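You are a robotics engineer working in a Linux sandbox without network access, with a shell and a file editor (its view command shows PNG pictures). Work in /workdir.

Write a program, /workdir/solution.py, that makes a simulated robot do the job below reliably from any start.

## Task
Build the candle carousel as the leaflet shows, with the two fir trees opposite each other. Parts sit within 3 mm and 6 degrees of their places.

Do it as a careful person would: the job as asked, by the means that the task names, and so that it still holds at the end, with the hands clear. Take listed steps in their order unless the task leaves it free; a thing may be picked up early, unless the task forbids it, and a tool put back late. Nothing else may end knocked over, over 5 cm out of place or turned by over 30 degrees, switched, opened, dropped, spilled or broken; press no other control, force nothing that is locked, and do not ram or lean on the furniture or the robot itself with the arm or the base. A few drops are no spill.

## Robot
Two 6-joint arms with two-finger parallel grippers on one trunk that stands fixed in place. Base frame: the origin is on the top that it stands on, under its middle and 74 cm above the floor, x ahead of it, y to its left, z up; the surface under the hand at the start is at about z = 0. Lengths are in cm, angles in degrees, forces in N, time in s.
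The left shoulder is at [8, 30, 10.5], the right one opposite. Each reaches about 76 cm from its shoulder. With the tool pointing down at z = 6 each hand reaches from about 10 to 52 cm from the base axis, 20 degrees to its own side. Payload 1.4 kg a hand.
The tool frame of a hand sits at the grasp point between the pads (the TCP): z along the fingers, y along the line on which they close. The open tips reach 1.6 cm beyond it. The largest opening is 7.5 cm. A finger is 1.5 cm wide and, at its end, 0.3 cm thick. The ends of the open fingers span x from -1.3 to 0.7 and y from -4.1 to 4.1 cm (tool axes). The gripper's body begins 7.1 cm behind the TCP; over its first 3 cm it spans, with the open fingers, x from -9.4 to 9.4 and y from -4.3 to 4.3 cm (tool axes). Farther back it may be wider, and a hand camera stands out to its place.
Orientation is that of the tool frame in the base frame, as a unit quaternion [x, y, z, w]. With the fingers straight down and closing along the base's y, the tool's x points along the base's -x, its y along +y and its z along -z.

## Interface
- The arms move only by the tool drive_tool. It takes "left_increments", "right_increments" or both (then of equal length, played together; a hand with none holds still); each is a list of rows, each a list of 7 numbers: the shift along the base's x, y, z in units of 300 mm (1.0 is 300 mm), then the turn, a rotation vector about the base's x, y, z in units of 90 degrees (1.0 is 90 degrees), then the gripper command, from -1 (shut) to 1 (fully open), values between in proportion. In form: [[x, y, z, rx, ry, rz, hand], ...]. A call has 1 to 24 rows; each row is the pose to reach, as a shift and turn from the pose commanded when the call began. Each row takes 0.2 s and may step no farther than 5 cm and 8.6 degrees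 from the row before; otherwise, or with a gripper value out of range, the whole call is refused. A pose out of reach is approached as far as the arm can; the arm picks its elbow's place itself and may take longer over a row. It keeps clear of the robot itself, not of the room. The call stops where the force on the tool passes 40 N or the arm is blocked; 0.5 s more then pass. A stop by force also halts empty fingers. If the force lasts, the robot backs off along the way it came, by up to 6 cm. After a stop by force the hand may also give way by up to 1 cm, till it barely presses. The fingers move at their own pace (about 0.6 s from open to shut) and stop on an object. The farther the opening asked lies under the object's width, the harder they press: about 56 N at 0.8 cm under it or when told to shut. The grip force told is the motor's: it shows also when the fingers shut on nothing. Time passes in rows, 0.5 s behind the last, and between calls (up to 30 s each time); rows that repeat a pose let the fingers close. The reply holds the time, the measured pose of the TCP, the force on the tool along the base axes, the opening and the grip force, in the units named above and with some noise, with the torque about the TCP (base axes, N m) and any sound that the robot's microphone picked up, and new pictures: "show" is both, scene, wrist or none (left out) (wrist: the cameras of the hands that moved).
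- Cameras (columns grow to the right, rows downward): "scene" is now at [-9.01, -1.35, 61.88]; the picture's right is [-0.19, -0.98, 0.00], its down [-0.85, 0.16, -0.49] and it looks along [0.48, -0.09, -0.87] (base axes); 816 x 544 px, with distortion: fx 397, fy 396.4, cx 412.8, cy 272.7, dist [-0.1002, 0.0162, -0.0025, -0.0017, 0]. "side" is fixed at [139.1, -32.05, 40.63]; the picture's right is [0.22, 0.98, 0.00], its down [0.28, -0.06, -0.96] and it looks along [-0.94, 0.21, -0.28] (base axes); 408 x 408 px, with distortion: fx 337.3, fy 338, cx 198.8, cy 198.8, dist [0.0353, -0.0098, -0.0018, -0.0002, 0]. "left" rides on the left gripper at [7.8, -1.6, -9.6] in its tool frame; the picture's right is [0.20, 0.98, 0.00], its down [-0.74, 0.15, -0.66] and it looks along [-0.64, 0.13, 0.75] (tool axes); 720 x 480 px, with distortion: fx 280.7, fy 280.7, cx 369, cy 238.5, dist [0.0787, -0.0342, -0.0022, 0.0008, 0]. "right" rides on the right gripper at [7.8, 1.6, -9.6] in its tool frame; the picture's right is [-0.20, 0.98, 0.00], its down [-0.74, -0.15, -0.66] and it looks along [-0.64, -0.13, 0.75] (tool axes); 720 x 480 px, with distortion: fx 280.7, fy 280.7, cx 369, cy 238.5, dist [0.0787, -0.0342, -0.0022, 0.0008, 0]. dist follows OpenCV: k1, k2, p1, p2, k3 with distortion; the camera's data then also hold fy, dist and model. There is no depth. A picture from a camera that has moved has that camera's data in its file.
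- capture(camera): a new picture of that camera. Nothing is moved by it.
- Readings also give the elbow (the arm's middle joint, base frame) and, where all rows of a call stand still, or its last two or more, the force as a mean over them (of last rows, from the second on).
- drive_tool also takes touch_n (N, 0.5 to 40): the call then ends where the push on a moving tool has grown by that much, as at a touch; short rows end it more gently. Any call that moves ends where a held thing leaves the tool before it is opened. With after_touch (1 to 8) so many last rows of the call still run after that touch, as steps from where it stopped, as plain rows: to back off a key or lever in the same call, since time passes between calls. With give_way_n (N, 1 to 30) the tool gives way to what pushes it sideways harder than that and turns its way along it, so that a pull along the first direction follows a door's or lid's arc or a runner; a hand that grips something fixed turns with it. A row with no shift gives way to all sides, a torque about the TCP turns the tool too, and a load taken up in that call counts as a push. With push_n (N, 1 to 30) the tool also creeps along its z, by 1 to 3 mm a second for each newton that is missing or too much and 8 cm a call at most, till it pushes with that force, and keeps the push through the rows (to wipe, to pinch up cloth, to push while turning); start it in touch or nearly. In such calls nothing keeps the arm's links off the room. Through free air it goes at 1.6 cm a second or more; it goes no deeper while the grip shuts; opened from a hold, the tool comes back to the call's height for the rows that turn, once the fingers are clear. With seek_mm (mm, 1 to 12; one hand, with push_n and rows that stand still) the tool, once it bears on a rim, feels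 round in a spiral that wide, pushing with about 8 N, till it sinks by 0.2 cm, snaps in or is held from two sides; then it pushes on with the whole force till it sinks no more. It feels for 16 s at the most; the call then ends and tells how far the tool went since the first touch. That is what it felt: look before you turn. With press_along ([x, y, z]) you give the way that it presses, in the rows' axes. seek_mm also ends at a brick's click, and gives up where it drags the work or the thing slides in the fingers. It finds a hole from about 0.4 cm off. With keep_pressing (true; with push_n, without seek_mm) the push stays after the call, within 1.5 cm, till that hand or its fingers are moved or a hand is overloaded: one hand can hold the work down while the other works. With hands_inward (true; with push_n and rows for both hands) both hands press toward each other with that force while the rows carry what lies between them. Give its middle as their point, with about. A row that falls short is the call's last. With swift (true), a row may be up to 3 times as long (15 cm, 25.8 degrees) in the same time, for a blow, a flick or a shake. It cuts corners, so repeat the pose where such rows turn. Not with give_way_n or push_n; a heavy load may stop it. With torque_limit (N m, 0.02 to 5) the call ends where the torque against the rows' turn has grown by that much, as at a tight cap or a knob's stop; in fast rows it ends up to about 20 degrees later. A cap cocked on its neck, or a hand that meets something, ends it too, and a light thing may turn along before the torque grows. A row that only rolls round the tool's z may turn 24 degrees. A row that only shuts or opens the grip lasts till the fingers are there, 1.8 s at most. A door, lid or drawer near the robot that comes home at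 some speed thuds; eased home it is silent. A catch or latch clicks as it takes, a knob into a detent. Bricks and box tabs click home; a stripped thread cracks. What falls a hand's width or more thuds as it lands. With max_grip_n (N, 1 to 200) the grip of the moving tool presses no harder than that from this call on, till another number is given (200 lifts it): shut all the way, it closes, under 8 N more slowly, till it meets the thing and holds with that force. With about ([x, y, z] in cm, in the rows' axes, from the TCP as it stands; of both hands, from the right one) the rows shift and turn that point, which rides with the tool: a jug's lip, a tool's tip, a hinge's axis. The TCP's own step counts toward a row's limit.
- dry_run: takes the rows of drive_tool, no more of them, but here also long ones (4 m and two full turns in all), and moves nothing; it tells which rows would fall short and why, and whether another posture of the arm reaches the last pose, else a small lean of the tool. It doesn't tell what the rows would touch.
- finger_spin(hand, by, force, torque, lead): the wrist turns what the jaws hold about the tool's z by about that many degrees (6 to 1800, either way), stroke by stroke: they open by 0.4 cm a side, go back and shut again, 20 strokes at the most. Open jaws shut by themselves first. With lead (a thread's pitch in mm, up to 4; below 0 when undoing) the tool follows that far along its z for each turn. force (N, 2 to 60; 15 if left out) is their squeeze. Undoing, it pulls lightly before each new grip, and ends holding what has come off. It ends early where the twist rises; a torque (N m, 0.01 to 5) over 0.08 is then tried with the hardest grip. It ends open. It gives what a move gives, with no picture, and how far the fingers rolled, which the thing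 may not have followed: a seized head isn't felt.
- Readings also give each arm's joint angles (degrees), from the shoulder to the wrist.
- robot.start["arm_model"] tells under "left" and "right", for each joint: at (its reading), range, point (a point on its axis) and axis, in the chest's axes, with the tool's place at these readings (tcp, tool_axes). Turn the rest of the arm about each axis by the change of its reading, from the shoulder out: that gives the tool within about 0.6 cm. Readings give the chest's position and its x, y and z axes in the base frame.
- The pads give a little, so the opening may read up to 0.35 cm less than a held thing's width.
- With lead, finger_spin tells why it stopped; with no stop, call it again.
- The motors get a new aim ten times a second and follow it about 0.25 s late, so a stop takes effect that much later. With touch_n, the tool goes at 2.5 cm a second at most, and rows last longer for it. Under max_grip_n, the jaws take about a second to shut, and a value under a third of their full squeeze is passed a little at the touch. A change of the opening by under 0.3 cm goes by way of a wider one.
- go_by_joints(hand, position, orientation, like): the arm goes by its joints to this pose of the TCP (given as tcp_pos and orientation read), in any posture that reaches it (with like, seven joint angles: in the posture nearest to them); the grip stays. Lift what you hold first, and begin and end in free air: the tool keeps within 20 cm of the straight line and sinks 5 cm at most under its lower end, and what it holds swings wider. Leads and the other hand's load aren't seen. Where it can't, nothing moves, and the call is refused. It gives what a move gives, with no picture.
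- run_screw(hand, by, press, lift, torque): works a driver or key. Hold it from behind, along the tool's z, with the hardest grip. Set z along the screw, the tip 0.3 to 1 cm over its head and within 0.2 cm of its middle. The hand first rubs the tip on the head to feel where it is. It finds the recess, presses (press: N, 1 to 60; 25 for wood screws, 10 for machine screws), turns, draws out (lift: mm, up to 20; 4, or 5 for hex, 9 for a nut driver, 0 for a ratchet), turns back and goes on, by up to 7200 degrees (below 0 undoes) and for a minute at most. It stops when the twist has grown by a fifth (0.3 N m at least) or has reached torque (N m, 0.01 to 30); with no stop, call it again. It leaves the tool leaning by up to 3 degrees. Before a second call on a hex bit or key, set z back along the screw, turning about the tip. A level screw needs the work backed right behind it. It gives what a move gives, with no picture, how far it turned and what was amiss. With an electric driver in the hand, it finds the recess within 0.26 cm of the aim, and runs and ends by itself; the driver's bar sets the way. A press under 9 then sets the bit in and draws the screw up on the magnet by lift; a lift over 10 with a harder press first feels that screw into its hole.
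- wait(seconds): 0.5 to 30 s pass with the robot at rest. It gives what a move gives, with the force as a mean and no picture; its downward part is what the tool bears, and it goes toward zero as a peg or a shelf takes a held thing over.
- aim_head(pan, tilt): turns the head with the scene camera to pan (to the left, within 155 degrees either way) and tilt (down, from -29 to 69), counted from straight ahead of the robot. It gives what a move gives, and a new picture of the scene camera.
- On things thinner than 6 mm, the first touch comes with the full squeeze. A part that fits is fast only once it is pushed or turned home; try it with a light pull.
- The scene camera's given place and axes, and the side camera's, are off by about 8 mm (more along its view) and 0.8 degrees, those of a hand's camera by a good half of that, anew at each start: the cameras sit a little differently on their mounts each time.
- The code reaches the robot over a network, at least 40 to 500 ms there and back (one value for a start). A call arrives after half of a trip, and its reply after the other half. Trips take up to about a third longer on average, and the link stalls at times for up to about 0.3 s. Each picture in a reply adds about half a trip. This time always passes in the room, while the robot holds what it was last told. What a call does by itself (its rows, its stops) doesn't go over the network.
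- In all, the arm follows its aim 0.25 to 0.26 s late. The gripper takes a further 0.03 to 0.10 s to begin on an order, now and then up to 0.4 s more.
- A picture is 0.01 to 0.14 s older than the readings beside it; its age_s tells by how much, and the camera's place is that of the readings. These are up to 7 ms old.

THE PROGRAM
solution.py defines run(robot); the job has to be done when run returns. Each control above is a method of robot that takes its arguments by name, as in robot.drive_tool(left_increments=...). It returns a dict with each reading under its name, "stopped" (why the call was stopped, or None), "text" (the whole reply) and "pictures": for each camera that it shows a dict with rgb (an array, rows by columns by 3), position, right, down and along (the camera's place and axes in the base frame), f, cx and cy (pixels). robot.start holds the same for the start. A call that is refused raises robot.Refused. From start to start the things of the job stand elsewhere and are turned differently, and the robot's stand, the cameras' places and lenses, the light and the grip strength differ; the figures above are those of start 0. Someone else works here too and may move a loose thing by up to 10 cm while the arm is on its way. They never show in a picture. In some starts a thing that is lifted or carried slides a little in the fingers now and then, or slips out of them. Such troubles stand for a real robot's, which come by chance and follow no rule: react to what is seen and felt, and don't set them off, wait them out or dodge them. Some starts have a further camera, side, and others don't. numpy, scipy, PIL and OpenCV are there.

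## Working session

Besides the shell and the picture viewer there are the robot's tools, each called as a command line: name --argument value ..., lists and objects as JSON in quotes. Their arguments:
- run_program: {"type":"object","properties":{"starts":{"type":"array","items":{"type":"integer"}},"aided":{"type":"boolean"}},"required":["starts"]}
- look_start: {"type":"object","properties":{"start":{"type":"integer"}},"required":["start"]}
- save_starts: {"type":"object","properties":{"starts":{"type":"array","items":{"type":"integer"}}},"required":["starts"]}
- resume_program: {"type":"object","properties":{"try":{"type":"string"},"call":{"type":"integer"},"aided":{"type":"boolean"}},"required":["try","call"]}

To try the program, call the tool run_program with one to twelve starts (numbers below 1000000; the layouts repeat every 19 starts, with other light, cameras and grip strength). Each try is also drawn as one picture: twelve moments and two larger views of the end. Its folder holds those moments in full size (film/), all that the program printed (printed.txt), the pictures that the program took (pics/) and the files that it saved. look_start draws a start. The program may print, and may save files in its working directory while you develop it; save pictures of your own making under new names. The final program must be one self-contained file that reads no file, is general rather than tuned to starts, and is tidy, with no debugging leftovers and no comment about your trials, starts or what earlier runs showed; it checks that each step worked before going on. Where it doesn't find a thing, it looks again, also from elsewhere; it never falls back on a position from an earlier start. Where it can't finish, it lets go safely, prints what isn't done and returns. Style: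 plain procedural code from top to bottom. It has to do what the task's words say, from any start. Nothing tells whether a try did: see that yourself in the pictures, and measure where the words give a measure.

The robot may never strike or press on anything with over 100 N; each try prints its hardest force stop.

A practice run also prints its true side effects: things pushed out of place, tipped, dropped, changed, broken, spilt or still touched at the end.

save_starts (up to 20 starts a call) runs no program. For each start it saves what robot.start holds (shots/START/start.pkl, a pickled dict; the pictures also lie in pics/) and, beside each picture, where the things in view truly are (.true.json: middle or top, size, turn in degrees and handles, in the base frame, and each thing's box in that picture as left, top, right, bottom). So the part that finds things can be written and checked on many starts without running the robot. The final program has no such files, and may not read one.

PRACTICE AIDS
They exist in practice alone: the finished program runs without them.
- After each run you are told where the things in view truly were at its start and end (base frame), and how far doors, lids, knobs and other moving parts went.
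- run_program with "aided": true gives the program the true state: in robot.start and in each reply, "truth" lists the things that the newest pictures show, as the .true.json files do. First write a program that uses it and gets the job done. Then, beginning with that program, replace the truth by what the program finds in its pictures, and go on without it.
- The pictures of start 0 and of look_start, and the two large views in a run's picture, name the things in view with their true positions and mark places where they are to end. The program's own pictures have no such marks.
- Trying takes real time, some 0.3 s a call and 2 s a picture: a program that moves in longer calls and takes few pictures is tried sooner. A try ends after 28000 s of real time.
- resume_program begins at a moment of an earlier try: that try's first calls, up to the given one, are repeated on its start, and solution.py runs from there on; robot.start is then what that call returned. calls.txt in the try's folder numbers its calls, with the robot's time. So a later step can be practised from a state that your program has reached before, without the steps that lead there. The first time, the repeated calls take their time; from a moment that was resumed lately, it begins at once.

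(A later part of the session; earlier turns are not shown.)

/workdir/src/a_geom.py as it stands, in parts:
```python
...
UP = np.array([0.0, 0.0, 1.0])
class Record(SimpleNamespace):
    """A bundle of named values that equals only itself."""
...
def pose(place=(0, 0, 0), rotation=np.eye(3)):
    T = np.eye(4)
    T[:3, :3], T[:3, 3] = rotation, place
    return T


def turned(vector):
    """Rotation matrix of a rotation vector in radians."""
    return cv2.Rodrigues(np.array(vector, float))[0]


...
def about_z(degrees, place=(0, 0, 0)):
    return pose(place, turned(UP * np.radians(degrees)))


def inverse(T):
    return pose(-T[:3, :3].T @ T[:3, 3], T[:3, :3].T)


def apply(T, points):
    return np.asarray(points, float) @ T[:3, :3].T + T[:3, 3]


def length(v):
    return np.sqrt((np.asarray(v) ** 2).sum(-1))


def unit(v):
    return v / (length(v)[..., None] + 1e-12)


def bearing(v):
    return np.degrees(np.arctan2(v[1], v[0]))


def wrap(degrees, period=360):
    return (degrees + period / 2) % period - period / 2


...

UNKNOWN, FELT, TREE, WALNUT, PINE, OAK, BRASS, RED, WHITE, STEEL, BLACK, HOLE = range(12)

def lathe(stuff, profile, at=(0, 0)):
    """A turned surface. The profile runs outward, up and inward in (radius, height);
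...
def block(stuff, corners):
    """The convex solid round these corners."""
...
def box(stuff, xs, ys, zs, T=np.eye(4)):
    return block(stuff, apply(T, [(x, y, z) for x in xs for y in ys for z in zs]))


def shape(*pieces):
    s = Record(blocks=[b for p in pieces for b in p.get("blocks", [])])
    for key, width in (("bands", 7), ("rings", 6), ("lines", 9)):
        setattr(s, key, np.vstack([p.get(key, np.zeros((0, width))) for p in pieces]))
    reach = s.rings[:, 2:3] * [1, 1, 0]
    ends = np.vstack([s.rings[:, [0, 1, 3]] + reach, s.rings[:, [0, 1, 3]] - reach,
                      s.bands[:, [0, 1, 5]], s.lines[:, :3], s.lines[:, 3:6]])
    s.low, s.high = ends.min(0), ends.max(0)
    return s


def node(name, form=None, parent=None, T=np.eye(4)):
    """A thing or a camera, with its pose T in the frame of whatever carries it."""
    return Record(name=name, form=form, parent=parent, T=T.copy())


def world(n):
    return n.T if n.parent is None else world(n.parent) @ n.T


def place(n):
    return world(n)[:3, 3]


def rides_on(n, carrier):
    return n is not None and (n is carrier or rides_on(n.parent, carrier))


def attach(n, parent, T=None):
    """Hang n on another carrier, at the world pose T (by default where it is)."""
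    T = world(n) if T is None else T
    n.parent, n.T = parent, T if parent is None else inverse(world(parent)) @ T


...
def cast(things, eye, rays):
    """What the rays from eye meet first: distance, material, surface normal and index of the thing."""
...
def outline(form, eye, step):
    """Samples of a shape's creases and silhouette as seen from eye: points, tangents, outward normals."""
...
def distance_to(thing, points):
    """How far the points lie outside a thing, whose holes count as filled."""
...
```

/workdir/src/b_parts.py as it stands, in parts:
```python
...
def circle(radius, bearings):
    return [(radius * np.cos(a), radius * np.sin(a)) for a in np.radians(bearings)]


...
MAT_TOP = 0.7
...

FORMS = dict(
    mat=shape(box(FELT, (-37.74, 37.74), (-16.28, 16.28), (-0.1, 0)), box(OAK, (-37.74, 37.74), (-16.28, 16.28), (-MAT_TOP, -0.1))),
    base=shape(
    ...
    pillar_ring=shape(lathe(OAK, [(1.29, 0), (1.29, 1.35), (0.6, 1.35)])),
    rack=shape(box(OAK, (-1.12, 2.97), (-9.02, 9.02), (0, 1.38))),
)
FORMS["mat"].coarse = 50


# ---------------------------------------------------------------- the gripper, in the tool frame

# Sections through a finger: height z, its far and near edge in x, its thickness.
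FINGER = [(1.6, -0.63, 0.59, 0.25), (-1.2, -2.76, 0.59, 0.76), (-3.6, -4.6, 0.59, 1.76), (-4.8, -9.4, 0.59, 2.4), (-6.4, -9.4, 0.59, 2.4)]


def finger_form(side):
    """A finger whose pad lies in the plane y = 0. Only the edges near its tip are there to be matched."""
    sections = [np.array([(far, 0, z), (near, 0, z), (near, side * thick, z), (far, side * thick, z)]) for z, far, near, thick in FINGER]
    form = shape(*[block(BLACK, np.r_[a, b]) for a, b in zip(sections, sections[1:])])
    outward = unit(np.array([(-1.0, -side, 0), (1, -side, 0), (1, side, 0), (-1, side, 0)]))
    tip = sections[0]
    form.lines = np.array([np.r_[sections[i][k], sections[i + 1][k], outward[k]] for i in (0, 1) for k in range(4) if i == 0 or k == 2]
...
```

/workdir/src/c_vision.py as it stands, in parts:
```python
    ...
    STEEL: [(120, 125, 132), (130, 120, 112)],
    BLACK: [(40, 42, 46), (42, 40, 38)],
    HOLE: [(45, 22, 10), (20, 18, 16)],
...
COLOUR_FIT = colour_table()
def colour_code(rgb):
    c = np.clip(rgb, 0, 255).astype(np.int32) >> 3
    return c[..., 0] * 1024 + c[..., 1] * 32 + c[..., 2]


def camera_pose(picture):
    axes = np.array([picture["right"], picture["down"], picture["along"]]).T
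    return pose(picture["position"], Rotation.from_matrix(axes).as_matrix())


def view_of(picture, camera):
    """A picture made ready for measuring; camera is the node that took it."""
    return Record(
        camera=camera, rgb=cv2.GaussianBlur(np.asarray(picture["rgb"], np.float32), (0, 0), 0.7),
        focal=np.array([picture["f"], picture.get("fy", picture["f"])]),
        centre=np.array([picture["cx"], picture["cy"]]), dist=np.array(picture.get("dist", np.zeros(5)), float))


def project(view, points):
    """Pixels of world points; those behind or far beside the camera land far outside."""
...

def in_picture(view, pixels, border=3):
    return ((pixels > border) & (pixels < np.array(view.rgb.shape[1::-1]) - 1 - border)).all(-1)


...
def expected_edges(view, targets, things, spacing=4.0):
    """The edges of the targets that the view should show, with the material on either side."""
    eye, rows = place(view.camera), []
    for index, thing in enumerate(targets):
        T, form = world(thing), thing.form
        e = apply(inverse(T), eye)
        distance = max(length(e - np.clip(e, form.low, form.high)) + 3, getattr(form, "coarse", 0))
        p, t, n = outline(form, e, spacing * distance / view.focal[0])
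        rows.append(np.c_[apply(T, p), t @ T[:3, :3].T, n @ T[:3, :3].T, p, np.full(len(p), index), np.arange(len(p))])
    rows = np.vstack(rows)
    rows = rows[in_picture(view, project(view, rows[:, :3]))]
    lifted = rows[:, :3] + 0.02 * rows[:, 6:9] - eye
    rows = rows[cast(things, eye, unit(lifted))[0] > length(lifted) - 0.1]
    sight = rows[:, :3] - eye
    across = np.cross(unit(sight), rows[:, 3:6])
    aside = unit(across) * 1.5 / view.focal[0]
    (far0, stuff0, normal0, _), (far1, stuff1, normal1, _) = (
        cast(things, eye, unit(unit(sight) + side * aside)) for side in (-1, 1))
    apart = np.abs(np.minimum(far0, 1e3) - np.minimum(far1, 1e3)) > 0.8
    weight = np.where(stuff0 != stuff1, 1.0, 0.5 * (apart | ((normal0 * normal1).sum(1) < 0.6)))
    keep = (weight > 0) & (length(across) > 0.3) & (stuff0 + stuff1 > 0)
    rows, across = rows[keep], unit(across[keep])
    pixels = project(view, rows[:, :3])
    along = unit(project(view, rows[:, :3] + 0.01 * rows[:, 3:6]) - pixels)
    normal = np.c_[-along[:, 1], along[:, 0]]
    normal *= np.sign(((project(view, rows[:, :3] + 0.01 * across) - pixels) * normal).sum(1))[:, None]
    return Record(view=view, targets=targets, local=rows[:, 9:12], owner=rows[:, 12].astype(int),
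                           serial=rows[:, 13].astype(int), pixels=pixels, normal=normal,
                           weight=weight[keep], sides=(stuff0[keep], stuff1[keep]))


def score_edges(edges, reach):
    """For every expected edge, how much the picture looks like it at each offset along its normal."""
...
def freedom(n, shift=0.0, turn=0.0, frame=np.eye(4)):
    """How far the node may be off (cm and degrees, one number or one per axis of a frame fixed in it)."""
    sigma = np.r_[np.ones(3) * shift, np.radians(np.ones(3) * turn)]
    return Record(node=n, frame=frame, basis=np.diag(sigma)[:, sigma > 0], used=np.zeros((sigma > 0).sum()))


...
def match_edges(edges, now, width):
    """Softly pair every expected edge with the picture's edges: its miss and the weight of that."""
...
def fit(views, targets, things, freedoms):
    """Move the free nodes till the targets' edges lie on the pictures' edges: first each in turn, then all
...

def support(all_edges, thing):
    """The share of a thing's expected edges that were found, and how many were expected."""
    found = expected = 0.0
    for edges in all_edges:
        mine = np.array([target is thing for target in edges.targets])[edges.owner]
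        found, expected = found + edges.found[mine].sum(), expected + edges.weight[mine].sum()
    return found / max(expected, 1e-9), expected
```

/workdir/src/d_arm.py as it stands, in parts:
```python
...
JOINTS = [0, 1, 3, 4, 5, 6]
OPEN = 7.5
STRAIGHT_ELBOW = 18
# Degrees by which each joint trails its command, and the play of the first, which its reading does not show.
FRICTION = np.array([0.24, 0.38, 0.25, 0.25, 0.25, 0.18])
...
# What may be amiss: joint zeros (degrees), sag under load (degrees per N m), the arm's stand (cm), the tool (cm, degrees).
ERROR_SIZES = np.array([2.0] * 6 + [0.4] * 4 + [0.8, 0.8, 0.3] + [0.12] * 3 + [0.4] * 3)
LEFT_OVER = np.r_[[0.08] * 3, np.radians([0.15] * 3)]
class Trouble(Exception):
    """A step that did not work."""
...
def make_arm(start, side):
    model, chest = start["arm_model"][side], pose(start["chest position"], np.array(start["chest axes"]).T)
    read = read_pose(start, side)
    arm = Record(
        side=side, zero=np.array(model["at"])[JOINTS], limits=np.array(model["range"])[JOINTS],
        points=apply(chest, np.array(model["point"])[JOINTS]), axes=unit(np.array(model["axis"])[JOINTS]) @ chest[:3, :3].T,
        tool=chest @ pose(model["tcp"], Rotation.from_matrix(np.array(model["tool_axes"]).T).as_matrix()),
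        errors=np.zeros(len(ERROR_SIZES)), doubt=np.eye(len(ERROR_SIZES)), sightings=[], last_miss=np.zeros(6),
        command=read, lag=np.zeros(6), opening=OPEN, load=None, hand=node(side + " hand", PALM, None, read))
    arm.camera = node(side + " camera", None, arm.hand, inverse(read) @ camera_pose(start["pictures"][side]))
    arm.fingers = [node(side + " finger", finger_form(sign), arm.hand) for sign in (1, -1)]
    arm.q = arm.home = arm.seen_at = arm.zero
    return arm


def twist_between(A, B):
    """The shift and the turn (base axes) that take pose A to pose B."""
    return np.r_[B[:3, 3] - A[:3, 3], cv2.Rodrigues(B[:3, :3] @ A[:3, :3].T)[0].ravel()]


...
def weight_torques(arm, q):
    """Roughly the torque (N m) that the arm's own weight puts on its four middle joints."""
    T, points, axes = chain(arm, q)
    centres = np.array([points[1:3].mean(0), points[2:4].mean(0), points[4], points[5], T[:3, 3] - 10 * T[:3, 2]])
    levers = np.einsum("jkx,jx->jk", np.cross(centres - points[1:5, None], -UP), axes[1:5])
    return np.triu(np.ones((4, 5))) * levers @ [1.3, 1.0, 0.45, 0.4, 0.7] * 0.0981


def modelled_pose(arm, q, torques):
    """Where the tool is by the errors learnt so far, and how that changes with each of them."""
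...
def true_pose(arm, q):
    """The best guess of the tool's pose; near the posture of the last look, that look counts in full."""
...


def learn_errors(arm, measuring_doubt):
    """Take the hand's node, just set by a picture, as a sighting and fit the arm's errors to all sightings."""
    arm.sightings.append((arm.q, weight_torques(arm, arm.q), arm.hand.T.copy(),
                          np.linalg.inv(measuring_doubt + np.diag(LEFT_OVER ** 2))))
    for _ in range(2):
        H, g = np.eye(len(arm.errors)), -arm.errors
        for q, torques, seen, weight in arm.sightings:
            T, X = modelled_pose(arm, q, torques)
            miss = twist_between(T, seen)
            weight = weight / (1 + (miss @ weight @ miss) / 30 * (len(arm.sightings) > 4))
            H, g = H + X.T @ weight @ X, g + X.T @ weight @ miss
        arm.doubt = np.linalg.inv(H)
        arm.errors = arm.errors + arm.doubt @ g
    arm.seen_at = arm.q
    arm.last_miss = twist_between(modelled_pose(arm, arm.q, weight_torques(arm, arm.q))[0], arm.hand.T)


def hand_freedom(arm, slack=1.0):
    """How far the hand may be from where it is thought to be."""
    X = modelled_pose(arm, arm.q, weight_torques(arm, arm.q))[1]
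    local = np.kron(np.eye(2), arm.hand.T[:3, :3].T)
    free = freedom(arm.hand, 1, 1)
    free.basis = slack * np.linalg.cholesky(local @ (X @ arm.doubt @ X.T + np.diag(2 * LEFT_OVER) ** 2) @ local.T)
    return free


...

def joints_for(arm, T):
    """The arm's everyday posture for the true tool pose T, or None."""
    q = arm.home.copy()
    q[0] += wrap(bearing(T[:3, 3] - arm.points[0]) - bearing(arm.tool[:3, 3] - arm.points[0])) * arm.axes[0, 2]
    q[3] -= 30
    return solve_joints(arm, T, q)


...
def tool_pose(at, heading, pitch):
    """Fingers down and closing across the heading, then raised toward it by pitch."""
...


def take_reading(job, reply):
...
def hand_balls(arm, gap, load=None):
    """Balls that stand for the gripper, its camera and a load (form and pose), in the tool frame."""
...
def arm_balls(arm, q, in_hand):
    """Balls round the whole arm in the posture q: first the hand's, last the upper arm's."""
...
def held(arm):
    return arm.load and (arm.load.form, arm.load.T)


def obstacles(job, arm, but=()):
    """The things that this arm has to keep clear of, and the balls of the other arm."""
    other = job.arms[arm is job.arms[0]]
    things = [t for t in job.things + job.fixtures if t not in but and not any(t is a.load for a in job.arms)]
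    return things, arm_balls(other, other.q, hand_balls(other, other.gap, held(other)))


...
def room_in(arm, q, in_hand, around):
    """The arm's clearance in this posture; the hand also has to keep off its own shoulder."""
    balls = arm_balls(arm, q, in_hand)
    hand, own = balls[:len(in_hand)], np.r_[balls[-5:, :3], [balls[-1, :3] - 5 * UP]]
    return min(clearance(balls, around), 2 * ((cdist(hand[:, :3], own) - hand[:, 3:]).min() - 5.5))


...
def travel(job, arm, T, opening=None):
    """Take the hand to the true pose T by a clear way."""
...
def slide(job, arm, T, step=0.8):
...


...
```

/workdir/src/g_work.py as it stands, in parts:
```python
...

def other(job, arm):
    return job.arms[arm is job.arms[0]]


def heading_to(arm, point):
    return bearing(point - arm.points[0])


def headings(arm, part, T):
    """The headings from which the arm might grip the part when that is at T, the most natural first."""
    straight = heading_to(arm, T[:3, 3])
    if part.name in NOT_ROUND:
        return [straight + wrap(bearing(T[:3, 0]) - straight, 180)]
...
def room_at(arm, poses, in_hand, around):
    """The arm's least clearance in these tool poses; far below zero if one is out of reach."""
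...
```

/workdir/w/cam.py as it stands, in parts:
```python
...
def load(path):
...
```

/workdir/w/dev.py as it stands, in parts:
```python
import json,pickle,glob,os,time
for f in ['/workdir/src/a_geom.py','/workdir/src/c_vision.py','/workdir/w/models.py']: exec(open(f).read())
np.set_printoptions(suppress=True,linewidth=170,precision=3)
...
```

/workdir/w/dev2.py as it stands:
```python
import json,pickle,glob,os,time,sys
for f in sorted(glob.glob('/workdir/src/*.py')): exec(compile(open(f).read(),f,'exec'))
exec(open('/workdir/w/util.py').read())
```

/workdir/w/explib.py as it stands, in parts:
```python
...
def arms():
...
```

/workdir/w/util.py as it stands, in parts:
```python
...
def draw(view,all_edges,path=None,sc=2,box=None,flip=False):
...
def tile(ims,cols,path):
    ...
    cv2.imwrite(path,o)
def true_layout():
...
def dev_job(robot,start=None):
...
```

View /workdir/w/a.png

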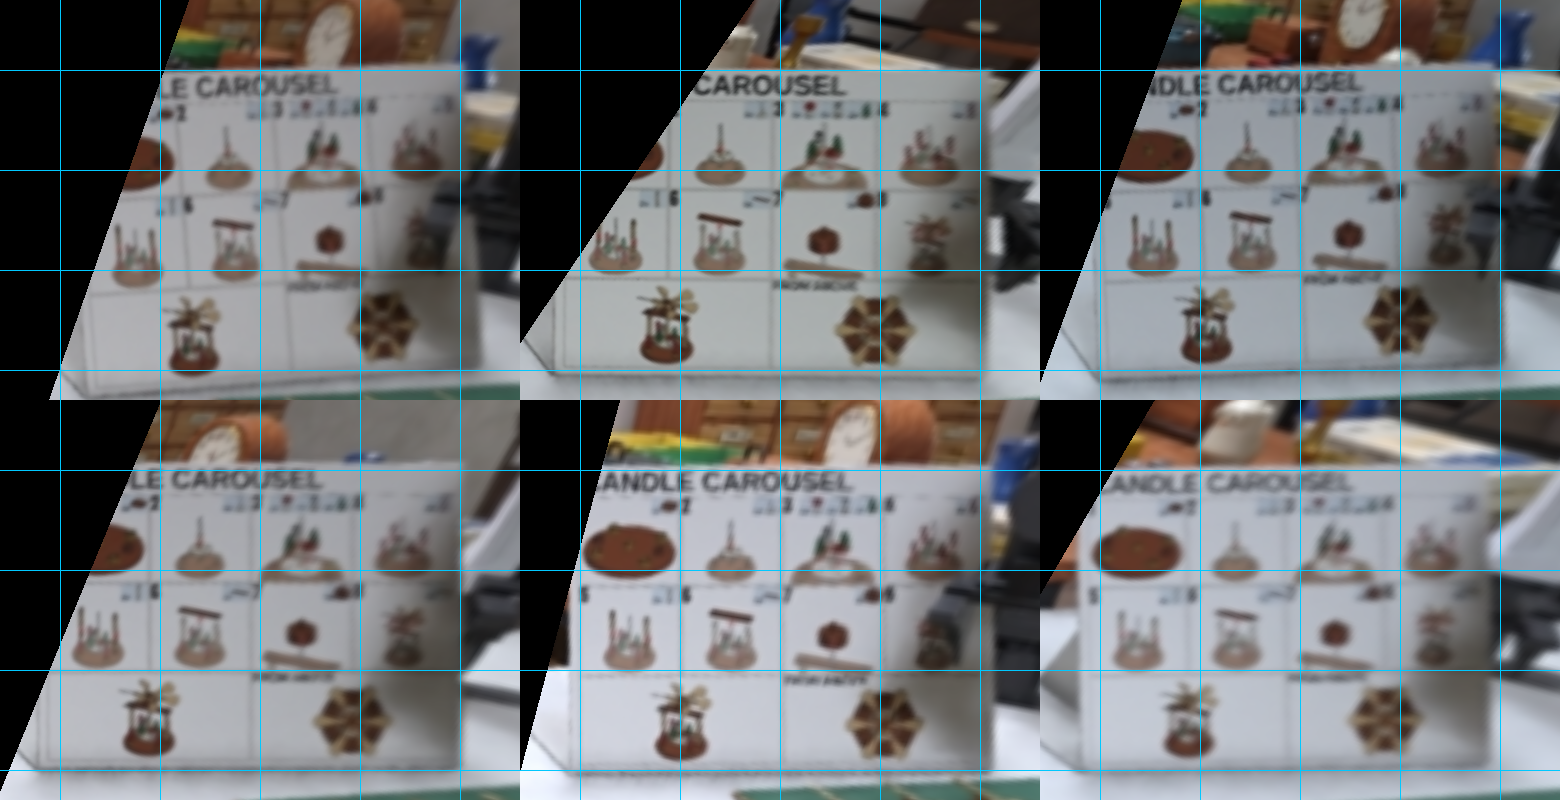

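```bash
cd /workdir; cp -r src w/src_old
python3 - <<'E'
p='src/a_geom.py';s=open(p).read()
s=s.replace("UNKNOWN, FELT, TREE, WALNUT, PINE, OAK, BRASS, RED, WHITE, STEEL, BLACK, HOLE = range(12)","UNKNOWN, FELT, TREE, WALNUT, PINE, OAK, BRASS, RED, WHITE, STEEL, INK, BLACK, HOLE = range(13)")
s=s.replace("""    s = Record(blocks=[b for p in pieces for b in p.get("blocks", [])])""","""    s = Record(blocks=[b for p in pieces for b in p.get("blocks", [])], templates={})""")
s=s.replace('''def attach(n, parent''','''def middle(n):
    return apply(world(n), (n.form.low + n.form.high) / 2)


def attach(n, parent''')
open(p,'w').write(s)
p='src/b_parts.py';s=open(p).read()
s=s.replace('''
FORMS = dict(''','''# The leaflet's board leans back on its stand. Its drawings: middle (across, up) and half their width and height.
BOARD = pose(rotation=turned([0, -np.radians(30), 0]))
DRAWINGS = [(-15.3, 22.2, 4.6, 2.6), (-5.2, 20.7, 2.5, 1.6), (5, 19.8, 4, 1.2), (15, 21.3, 2.6, 1.8), (-15.3, 11.4, 2.6, 1.6),
            (-5.1, 11.4, 2.6, 1.6), (5, 13.7, 1.5, 1.5), (15.3, 12, 2, 2), (-10, 3, 2.6, 2.2), (10.1, 4.9, 3.5, 3.5)]

FORMS = dict(''')
s=s.replace('''    rack=shape(box(OAK, (-1.12, 2.97), (-9.02, 9.02), (0, 1.38))),
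)
FORMS["mat"].coarse = 50
''','''    rack=shape(box(OAK, (-1.12, 2.97), (-9.02, 9.02), (0, 1.38))),
    leaflet=shape(
        block(WHITE, [(x, y, z) for x, z in ((0, 0), (-15.2, 26.4), (-22, 0)) for y in (-21.2, 21.2)]),
        *[block(INK, apply(BOARD, [(x, u + a * c, v + b * s) for c, s in circle(1, range(0, 360, 45)) for x in (0, 0.05)]))
          for u, v, a, b in DRAWINGS]),
    post=shape(lathe(BLACK, [(0, 0), (4.5, 0), (4.5, 12), (2.5, 12), (2.5, 70), (0, 70)])),
)
FORMS["mat"].coarse = 50

# What is in the kit, the plainest to see first.
KIT = dict(base=1, turntable=1, crossbar=1, hub=1, candle=4, toadstool=1, pillar=2, snowman=1, tree=2, vane=6, rack=2)
# The holders in which parts wait, and how high such parts stand over the mat.
HOLDERS = dict(turntable="stand", candle="candle_ring", pillar="pillar_ring")
RAISED = dict(pillar=0.17, vane=0.42)
# The turn after which a thing that is not round looks the same again.
PERIODS = dict(mat=180, base=180, turntable=90, crossbar=180, hub=60, vane=360, rack=180)
''')
open(p,'w').write(s)

p='src/c_vision.py';s=open(p).read()
s=s.replace('''    BLACK: [(40, 42, 46), (42, 40, 38)],''','''    INK: [(110, 55, 35), (120, 90, 55), (140, 115, 102)],
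    BLACK: [(40, 42, 46), (42, 40, 38)],''')
s=s.replace('''    """A picture made ready for measuring; camera is the node that took it."""
    return Record(
        camera=camera, rgb=''','''    """A picture made ready for measuring; camera is the node that took it. Hiders and balls stand for the robot."""
    return Record(
        camera=camera, hiders=[], balls=np.zeros((0, 4)), rgb=''')
s=s.replace('''def in_picture(''','''def rays_of(view, pixels):
    K = np.array([[view.focal[0], 0, view.centre[0]], [0, view.focal[1], view.centre[1]], [0, 0, 1]])
    xy = cv2.undistortPoints(np.array(pixels, float).reshape(-1, 1, 2), K, view.dist)[:, 0]
    return unit(np.c_[xy, np.ones(len(xy))] @ world(view.camera)[:3, :3].T)


def behind_balls(balls, eye, rays, far):
    """Which of the rays meet one of the balls before they get that far."""
    centres = balls[:, :3] - eye
    along = rays @ centres.T
    return ((along > 0) & (along < far[:, None]) & ((centres ** 2).sum(1) - along ** 2 < balls[:, 3] ** 2)).any(1)


def in_picture(''')
s=s.replace('''    eye, rows = place(view.camera), []
''','''    eye, rows, things = place(view.camera), [], things + view.hiders
''')
s=s.replace('''    rows = rows[cast(things, eye, unit(lifted))[0] > length(lifted) - 0.1]
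''','''    rays, far = unit(lifted), length(lifted) - 0.1
    rows = rows[(cast(things, eye, rays)[0] > far) & ~behind_balls(view.balls, eye, rays, far)]
''')
s=s.replace('''    return Record(view=view, targets=targets, local=rows[:, 9:12], owner=rows[:, 12].astype(int),
                           serial=rows[:, 13].astype(int), pixels=pixels, normal=normal,
                           weight=weight[keep], sides=(stuff0[keep], stuff1[keep]))''','''    return Record(view=view, targets=targets, local=rows[:, 9:12], owner=rows[:, 12].astype(int), pixels=pixels,
                  normal=normal, weight=weight[keep], sides=(stuff0[keep], stuff1[keep]))''')
s=s.replace(", np.full(len(p), index), np.arange(len(p))])",", np.full(len(p), index)])")
s=s.replace('''def support(all_edges, thing):''','''def measure(views, targets, things):
    """The targets' edges, each with how well it is found where it is expected."""
    all_edges = [expected_edges(view, targets, things) for view in views]
    for edges in all_edges:
        score_edges(edges, 4)
        edges.found = match_edges(edges, np.zeros(len(edges.pixels)), 1.3)[1]
    return all_edges


def support(all_edges, thing):''')
s+='''

# ---------------------------------------------------------------- finding shapes by their colours

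def weigh_colours(view, known):
    """For every material and pixel: how much more it looks like that than like mat or table. Pixels
    that show the robot or a known thing say nothing."""
    fits = COLOUR_FIT[:, colour_code(view.rgb)]
    view.evidence = fits - np.maximum(fits[FELT], fits[WHITE])
    view.evidence[FELT], view.evidence[WHITE] = fits[FELT], fits[WHITE] - fits[FELT]
    view.grid = np.mgrid[:fits.shape[1]:2, :fits.shape[2]:2]
    view.rays = rays_of(view, view.grid[::-1].reshape(2, -1).T)
    blank_out(view, known + view.hiders, view.balls)


def blank_out(view, things, balls=np.zeros((0, 4))):
    eye = place(view.camera)
    covered = np.isfinite(cast(things, eye, view.rays)[0]) | behind_balls(balls, eye, view.rays, np.full(len(view.rays), 999))
    covered = cv2.resize(covered.reshape(view.grid.shape[1:]).astype(np.uint8), view.rgb.shape[1::-1], interpolation=cv2.INTER_NEAREST)
    view.evidence[:, cv2.dilate(covered, np.ones((2, 2))) > 0] = 0


def template(form, direction):
    """Points of a shape as seen along a direction, and of the mat just beside it: points, materials, weights."""
    if direction not in form.templates:
        along, centre, radius = unit(np.array(direction, float)), (form.low + form.high) / 2, length(form.high - form.low) / 2 + 0.6
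        across, steps = unit(np.cross(along, [0.01, 0.02, 1])), np.linspace(-radius, radius, 81)
        eye = centre - 60 * along
        rays = unit(60 * along + steps[:, None, None] * across + steps[:, None] * np.cross(across, along)).reshape(-1, 3)
        far, stuff = cast([node("", form)], eye, rays)[:2]
        aside = cv2.distanceTransform(np.isinf(far).reshape(81, 81).astype(np.uint8), cv2.DIST_L2, 3).ravel() * radius / 40
        stuff[(aside > 0.3) & (aside < 0.6)] = FELT
        weight = (stuff > 0) / np.sqrt(np.bincount(stuff)[stuff])
        picked = np.searchsorted(np.cumsum(weight) / weight.sum(), (np.arange(160) * 0.618034) % 1)
        form.templates[direction] = (eye + rays * np.minimum(far, 60 + 1e3 * np.isfinite(far))[:, None])[picked], stuff[picked]
    return form.templates[direction]


def likeness(views, form, poses, count=160):
    """How much the views look like the shape in each of the poses, from -1 to 1."""
    total = np.zeros(len(poses))
    for view in views:
        centres = poses[:, :3, :3] @ (form.low + form.high) / 2 + poses[:, :3, 3]
        sights = np.einsum("ni,nij->nj", unit(centres - place(view.camera)), poses[:, :3, :3])
        keys = np.rint(3 * sights).astype(int)
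        codes = keys @ [100, 10, 1]
        for code in np.unique(codes):
            group = np.flatnonzero(codes == code)
            points, stuff = (part[:count] for part in template(form, tuple(keys[group[0]])))
            pixels = project(view, points @ poses[group, :3, :3].transpose(0, 2, 1) + poses[group, None, :3, 3])
            seen = in_picture(view, pixels, 0)
            u, v = np.rint(pixels * seen[..., None]).astype(int).transpose(2, 0, 1)
            total[group] += (view.evidence[stuff, v, u] * seen).mean(1)
    return total / len(views)


def poses_on_plane(places, turns, stance=np.eye(4)):
    """A stance turned about the vertical by each of the turns and set at each of the places."""
    turns = np.radians(turns).ravel()
    poses = np.tile(stance, (len(turns), 1, 1))
    poses[:, :3] = Rotation.from_rotvec(turns[:, None] * UP).as_matrix() @ poses[:, :3]
    poses[:, :3, 3] += places
    return poses


def locate(views, form, places, turns, stance=np.eye(4), step=0.8):
    """Of all the places, each with each of its turns, the pose that the views look most like, and how much."""
    turns = turns * np.ones((len(places), 1))
    places, turns, rng = np.repeat(places, turns.shape[1], 0), turns.ravel(), np.random.default_rng(0)
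    for count, keep, jitter in ((24, 1500, 0), (160, 25, 0.5), (160, 15, 0.25), (160, 8, 0.12), (160, 1, 0)):
        poses = poses_on_plane(places, turns, stance)
        scores = likeness(views, form, poses, count)
        best = np.argsort(-scores)[:keep]
        best = np.resize(best, max(len(best), 500 * (jitter > 0)))
        noise = rng.normal(size=(len(best), 3)) * jitter * (np.arange(len(best)) >= keep)[:, None]
        places, turns = places[best] + step * noise * [1, 1, 0], turns[best] + 10 * noise[:, 2]
    return poses[best[0]], scores[best[0]]
'''
s=s.replace("points, materials, weights.","points and their materials.")
open(p,'w').write(s)

p='src/d_arm.py';s=open(p).read()
s=s.replace("STRAIGHT_ELBOW = 18\n","STRAIGHT_ELBOW, FOLDED_ELBOW = 18, 155\n")
s=s.replace('''arm.camera = node(side + " camera"''','''arm.camera = node(side''')
s=s.replace('''the hand also has to keep off its own shoulder."""''','''it also has to keep off its own shoulder."""''')
s=s.replace("min() - 5.5))","min() - 6.1), (FOLDED_ELBOW - q[2]) / 2)")
s=s.replace('''def obstacles(job, arm, but=()):
    """The things that this arm has to keep clear of, and the balls of the other arm."""
    other = job.arms[arm is job.arms[0]]
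    things = [t for t in job.things + job.fixtures if t not in but and not any(t is a.load for a in job.arms)]
    return things, arm_balls(other, other.q, hand_balls(other, other.gap, held(other)))''','''def other(job, arm):
    return job.arms[arm is job.arms[0]]


def balls_now(arm):
    return arm_balls(arm, arm.q, hand_balls(arm, arm.gap, held(arm)))


def obstacles(job, arm, but=None):
    """The things that this arm has to keep clear of, and the balls of the other arm."""
    things = [t for t in job.things + job.fixtures if t not in [but] + [a.load for a in job.arms]]
    return things, balls_now(other(job, arm))''')
s=s.replace('''def learn_errors(arm, measuring_doubt):
    """Take the hand's node, just set by a picture, as a sighting and fit the arm's errors to all sightings."""
    arm.sightings.append((arm.q, weight_torques(arm, arm.q), arm.hand.T.copy(),
                          np.linalg.inv(measuring_doubt + np.diag(LEFT_OVER ** 2))))
''','''def learn_errors(arm, posture, sighted, free):
    """Take note that a picture showed the hand at a pose in a posture, and fit the arm's errors to all such sightings."""
    basis = np.kron(np.eye(2), sighted[:3, :3]) @ free.basis
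    arm.sightings.append((posture, weight_torques(arm, posture), sighted,
                          np.linalg.inv(basis @ free.doubt @ basis.T + np.diag(LEFT_OVER ** 2))))
''')
s=s.replace('''    arm.seen_at = arm.q
    arm.last_miss = twist_between(modelled_pose(arm, arm.q, weight_torques(arm, arm.q))[0], arm.hand.T)''','''    arm.seen_at = posture
    arm.last_miss = twist_between(modelled_pose(arm, posture, weight_torques(arm, posture))[0], sighted)''')
s=s.replace("[0.8, 0.8, 0.3]","[1.1, 1.1, 0.3]")
s=s.replace("def hand_freedom(arm, slack=1.0):","def hand_freedom(arm):").replace("free.basis = slack * np","free.basis = np")
open(p,'w').write(s)
E
cat > src/e_look.py <<'E'


# ---------------------------------------------------------------- looking

def named(job, name):
    return [thing for thing in job.things if thing.name == name]


def capture(job, camera, reply=None):
    """A view through a camera, which knows what the robot itself hides in it."""
    view = view_of((reply or job.robot.capture(camera=camera.name))["pictures"][camera.name], camera)
    view.hiders = [part for arm in job.arms for part in [arm.hand] + arm.fingers]
    balls = np.vstack([balls_now(arm) for arm in job.arms if arm.camera is not camera])
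    view.balls = balls[balls[:, 3] > 0.75] + [0, 0, 0, 0.5 * (camera is job.head)]
    return view


def find_camera(job, arm, reply=None):
    """Find where the hand's camera sits, from the fingers in its picture."""
    edges = fit([capture(job, arm.camera, reply)], arm.fingers, [], [freedom(arm.camera, 0.45, 0.35)])
    return min(support(edges, finger)[0] for finger in arm.fingers) > 0.5


def look(job, arms, freedoms=()):
    """Take pictures with these hands, and fit the hands' poses and the freedoms to them."""
    views, hands = [capture(job, arm.camera) for arm in arms], [hand_freedom(arm) for arm in arms]
    targets = [t for t in job.things if t.name == "mat" or min(length(place(t) - place(v.camera)) for v in views) < 55]
    all_edges = fit(views, targets, job.things, hands + list(freedoms))
    for arm, free, edges in zip(arms, hands, all_edges):
        if edges.found.sum() > max(60, 0.3 * edges.weight.sum()):
            learn_errors(arm, arm.q, arm.hand.T, free)
        arm.hand.T = true_pose(arm, arm.q)
    return all_edges


def on_the_mat(thing, shift=0.2, turn=3):
    return freedom(thing, (shift, shift, 0), (0, 0, turn * (thing.name in PERIODS)))


def find_turn(job, views, thing):
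    """Turn a thing about its axis, with all that it carries, to where the views show most of its edges."""
    start, riders = thing.T, [t for t in job.things if rides_on(t, thing)]
    period = 360 if len(riders) > 1 else PERIODS[thing.name]

    def found(angle):
        thing.T = start @ about_z(angle)
        return sum(edges.found.sum() - 0.3 * edges.weight.sum() for edges in measure(views, riders, job.things))
    thing.T = start @ about_z(max(np.arange(-period / 2, period / 2, 3 + 2 * (period > 90)), key=found))


def grid_round(T, half_length, half_width, step):
    x, y = np.meshgrid(np.arange(-half_length, half_length, step), np.arange(-half_width, half_width, step))
    return apply(T, np.c_[x.ravel(), y.ravel(), 0 * x.ravel()])


def find_standing(views, name, places):
    """The likeliest pose of a thing that stands at one of these places, and its likeness."""
    turns = np.arange(0, PERIODS[name], 10) if name in ("base", "crossbar", "vane", "rack") else 0
    return locate(views, FORMS[name], places, turns, pose((0, 0, RAISED.get(name, 0))))


# ---------------------------------------------------------------- the first survey

def felt_seen(view):
    """The points of the largest patch of felt in a view, or None."""
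    fits = COLOUR_FIT[:, colour_code(view.rgb)]
    felt = cv2.morphologyEx(((fits[FELT] > 0.6) & (view.rgb.mean(2) > 35)).astype(np.uint8), cv2.MORPH_OPEN, np.ones((3, 3)))
    _, labels, stats, _ = cv2.connectedComponentsWithStats(cv2.dilate(felt, np.ones((7, 7))))
    if len(stats) < 2 or stats[1:, 4].max() < 5000:
        return None
    rays, eye = rays_of(view, np.argwhere(felt & (labels == 1 + stats[1:, 4].argmax()))[::3, ::-1]), place(view.camera)
    return eye + rays * ((MAT_TOP - eye[2]) / rays[:, 2:])


def aim_head(job, pan, tilt):
    reply = job.robot.aim_head(pan=float(pan), tilt=float(np.clip(tilt, -29, 69)))
    job.head.T = camera_pose(reply["pictures"]["scene"])
    return capture(job, job.head, reply)


def find_mat(job):
    """Turn the head to the mat and fit both to its outline. Returns that view."""
    for pan, tilt in ((0, 55), (40, 55), (-40, 55), (0, 35), (80, 55), (-80, 55)):
        felt = felt_seen(aim_head(job, pan, tilt))
        if felt is None:
            continue
        sight = (felt.min(0) + felt.max(0)) / 2 - place(job.head)
        view = aim_head(job, bearing(sight), bearing([length(sight[:2]), -sight[2]]))
        centre, size, angle = cv2.minAreaRect(felt_seen(view)[:, :2].astype(np.float32))
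        mat = node("mat", FORMS["mat"], None, about_z(angle + 90 * (size[1] > size[0]), (*centre, MAT_TOP)))
        for shift in (1.5, 0.3):
            edges = fit([view], [mat], [mat], [on_the_mat(mat, shift, shift), freedom(job.head, 0.8, 0.7)])
        if support(edges, mat)[0] > 0.3:
            job.things = [mat]
            return view
    raise Trouble("the mat is not to be seen")


def find_kit(job, views):
    """Find what is still missing of the kit. Tells whether it is complete."""
    mat = job.things[0]
    for view in views:
        weigh_colours(view, job.things[1:])
    for name, count in KIT.items():
        for _ in range(count - len(named(job, name))):
            T, score = find_standing(views, name, grid_round(mat.T, *(mat.form.high[:2] - 0.8), 0.8))
            if score > 0.25:
                new = [node(name, FORMS[name], None, T)]
                if name in HOLDERS:
                    new.append(node(HOLDERS[name], FORMS[HOLDERS[name]], None, pose((*T[:2, 3], MAT_TOP))))
                job.things += new
                for view in views:
                    blank_out(view, new[:1])
    return all(len(named(job, name)) == count for name, count in KIT.items())


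def find_leaflet(job, views):
    """The leaflet's board stands beside the mat and faces it; the arms have to keep clear of it."""
    mat = job.things[0]
    places = grid_round(mat.T, *(mat.form.high[:2] + 25), 1.5) * [1, 1, 0]
    places = places[distance_to(mat, places) > 1]
    for view in views:
        weigh_colours(view, job.things[1:])
    T, score = locate(views, FORMS["leaflet"], places, bearing((place(mat) - places).T)[:, None] + np.arange(-42, 43, 6), step=1.5)
    if score > 0.2:
        job.fixtures.append(node("leaflet", FORMS["leaflet"], None, T))
    return score > 0.2


def snapshot(job, arm):
    """Look with a hand, and keep the view as it is for later."""
    view, hand = look(job, [arm])[0].view, node("hand then", None, None, arm.hand.T)
    view.camera = node("camera then", None, hand, arm.camera.T)
    view.hiders = [node("hider", part.form, hand, inverse(hand.T) @ world(part)) for part in view.hiders]
    view.arm, view.q = arm, arm.q
    return view


def draw_map(job, scene, shots):
    """Fit all things and all views to each other, and learn the arms' errors anew from that."""
    for name in ("turntable", "hub"):
        find_turn(job, shots, named(job, name)[0])
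    for shift in (0.3, 0.1):
        hands = [freedom(view.camera.parent, shift, 1.5 * shift) for view in shots]
        things = [on_the_mat(thing, shift, 0.3 if thing.name == "mat" else 3) for thing in job.things]
        fit([scene] + shots, job.things, job.things, things + hands + [freedom(job.head, shift, shift)])
    for arm in job.arms:
        arm.sightings = []
    for view, free in zip(shots, hands):
        learn_errors(view.arm, view.q, free.node.T, free)
    take_reading(job, job.reply)


def view_pose(arm, spot, turn, distance, height):
    """The hand's pose whose camera sees the spot just clear of the fingers, from so far and so high."""
    heading = heading_to(arm, spot) + turn
    T = tool_pose((0, 0, 0), heading, 66 - np.degrees(np.arctan2(height, distance)))
    return pose(spot + about_z(heading)[:3, :3] @ [-distance, 0, height] - apply(T, arm.camera.T[:3, 3])) @ T


def survey(job):
    """Raise the hands, then find the mat, the kit and the leaflet with the head and from several places of the hands."""
    for arm in job.arms:
        seen = find_camera(job, arm, job.robot.start)
        arm.rest = tool_pose(place(arm.hand) * [1, 1, 0] + [0, 0, REST_HEIGHT], heading_to(arm, place(arm.hand)), 35)
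        slide(job, arm, arm.rest, step=2)
        if not seen:
            find_camera(job, arm)
    scene = find_mat(job)
    find_kit(job, [scene])
    shots = []
    for arm in job.arms:
        turn = heading_to(arm, place(job.things[0])) - heading_to(arm, place(arm.hand))
        travel(job, arm, about_z(turn, arm.points[0]) @ pose(-arm.points[0]) @ arm.rest)
        shots.append(snapshot(job, arm))
    complete, leaflet = find_kit(job, [scene] + shots), find_leaflet(job, [scene] + shots)
    for arm in job.arms:
        near = [place(t) for t in job.things[1:] if length(place(t) - arm.points[0]) < length(place(t) - other(job, arm).points[0])]
        for spot, turns in ((np.median(near or [place(job.things[0])], axis=0), (0, 20, -20)), (place(job.things[1]), (25, -25, 0))):
            poses = [view_pose(arm, spot, turn, distance, height) for turn in turns for height in (15, 20, 25) for distance in (22, 16)]
            for T in poses:
                if room_at(arm, [T], hand_balls(arm, OPEN), obstacles(job, arm)) > 2.5:
                    travel(job, arm, T)
                    shots.append(snapshot(job, arm))
                    break
    if not leaflet:
        find_leaflet(job, [scene] + shots)
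    if not (complete or any(find_kit(job, [view]) for view in shots)):
        raise Trouble("parts of the kit are not to be seen")
    draw_map(job, scene, shots)
E
cat > w/t30.py <<'E'
exec(open('/workdir/w/dev2.py').read())
TR=true_layout()
class Rb:
    def __init__(s,st): s.start=st
    def aim_head(s,**k): return s.start
for n in sys.argv[1:]:
    st=pickle.load(open(f'shots/{n}/start.pkl','rb'));job=dev_job(Rb(st));job.head=node('scene');job.things=[];t=time.time()
    v=find_mat(job);_l=locate;S=[]
    def locate(*a,**k): r=_l(*a,**k);S.append(r[1]);return r
    ok=find_kit(job,[v]);locate=_l
    G=TR[0].T@about_z(180*(abs(wrap(bearing(job.things[0].T[:3,0])-135))>90))@inverse(job.things[0].T)
    o=[]
    for th in job.things[1:]:
        if th.name not in KIT: continue
        W=G@th.T;b=min((u for u in TR if u.name==th.name),key=lambda u:length(u.T[:2,3]-W[:2,3]))
        o.append(f"{th.name[:4]} {length(b.T[:2,3]-W[:2,3]):.1f}"+(f"/{wrap(bearing(W[:3,0])-bearing(b.T[:3,0]),PERIODS[th.name]):.0f}" if th.name in('base','crossbar','vane','rack') else ''))
    print(n,ok,round(time.time()-t),job.things[0].T[:2,3],' '.join(o),np.round(S,2))
    draw(v,measure([v],job.things,job.things),'w/a.png',box=(150,0,700,450))
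E
cat >> src/d_arm.py <<'E'
E
python3 - <<'E'
p='/workdir/src/d_arm.py';s=open(p).read()
s=s.replace("OPEN = 7.5\n","OPEN = 7.5\nREST_HEIGHT = 28\n")
s=s.replace('''def joints_for(arm, T):''','''def heading_to(arm, point):
    return bearing(point - arm.points[0])


def joints_for(arm, T):''')
s=s.replace("wrap(bearing(T[:3, 3] - arm.points[0]) - bearing(arm.tool[:3, 3] - arm.points[0]))","wrap(heading_to(arm, T[:3, 3]) - heading_to(arm, arm.tool[:3, 3]))")
open(p,'w').write(s)
E
rm src/g_work.py; export OMP_NUM_THREADS=1; python3 w/t30.py 2 0 1
```

```text
2 False 7 [44.4  -7.64] base 0.3/86 turn 0.1 cros 52.9/5 hub 0.4 cand 0.4 cand 0.4 cand 0.3 cand 0.3 toad 0.1 pill 0.7 pill 1.3 snow 0.1 tree 0.1 tree 0.1 vane 3.2/-77 vane 0.3/-88 vane 43.8/-98 vane 8.7/175 vane 0.6/-83 vane 1.9/16 [0.33 0.51 0.39 0.53 0.55 0.56 0.54 0.53 0.62 0.66 0.61 0.52 0.48 0.48 0.63 0.53 0.51 0.49 0.37 0.34 0.2  0.2 ]
0 False 6 [43.32 -7.54] base 0.3/86 turn 0.1 cros 52.6/-4 hub 0.4 cand 0.9 cand 0.4 cand 0.5 cand 0.2 toad 0.1 pill 0.7 pill 1.1 snow 0.1 tree 0.2 tree 0.1 vane 2.5/-76 vane 0.6/-90 vane 2.2/15 vane 43.7/-97 vane 0.9/5 vane 5.5/-71 [0.46 0.66 0.54 0.68 0.55 0.55 0.53 0.53 0.69 0.73 0.69 0.64 0.57 0.52 0.65 0.61 0.56 0.52 0.47 0.44 0.24 0.24]
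1 False 6 [42.24 -7.58] base 0.1/-1 turn 0.5 cros 52.7/-6 hub 0.3 cand 0.4 cand 0.3 cand 0.4 cand 0.1 toad 0.1 pill 0.2 pill 0.9 snow 0.0 tree 0.1 tree 0.1 vane 3.2/-77 vane 0.6/-90 vane 2.1/16 vane 43.8/-97 vane 0.6/5 vane 5.7/-74 rack 1.8/4 [0.48 0.67 0.57 0.74 0.56 0.55 0.55 0.55 0.73 0.76 0.72 0.67 0.64 0.57 0.66 0.63 0.61 0.51 0.5  0.49 0.28 0.18]
```

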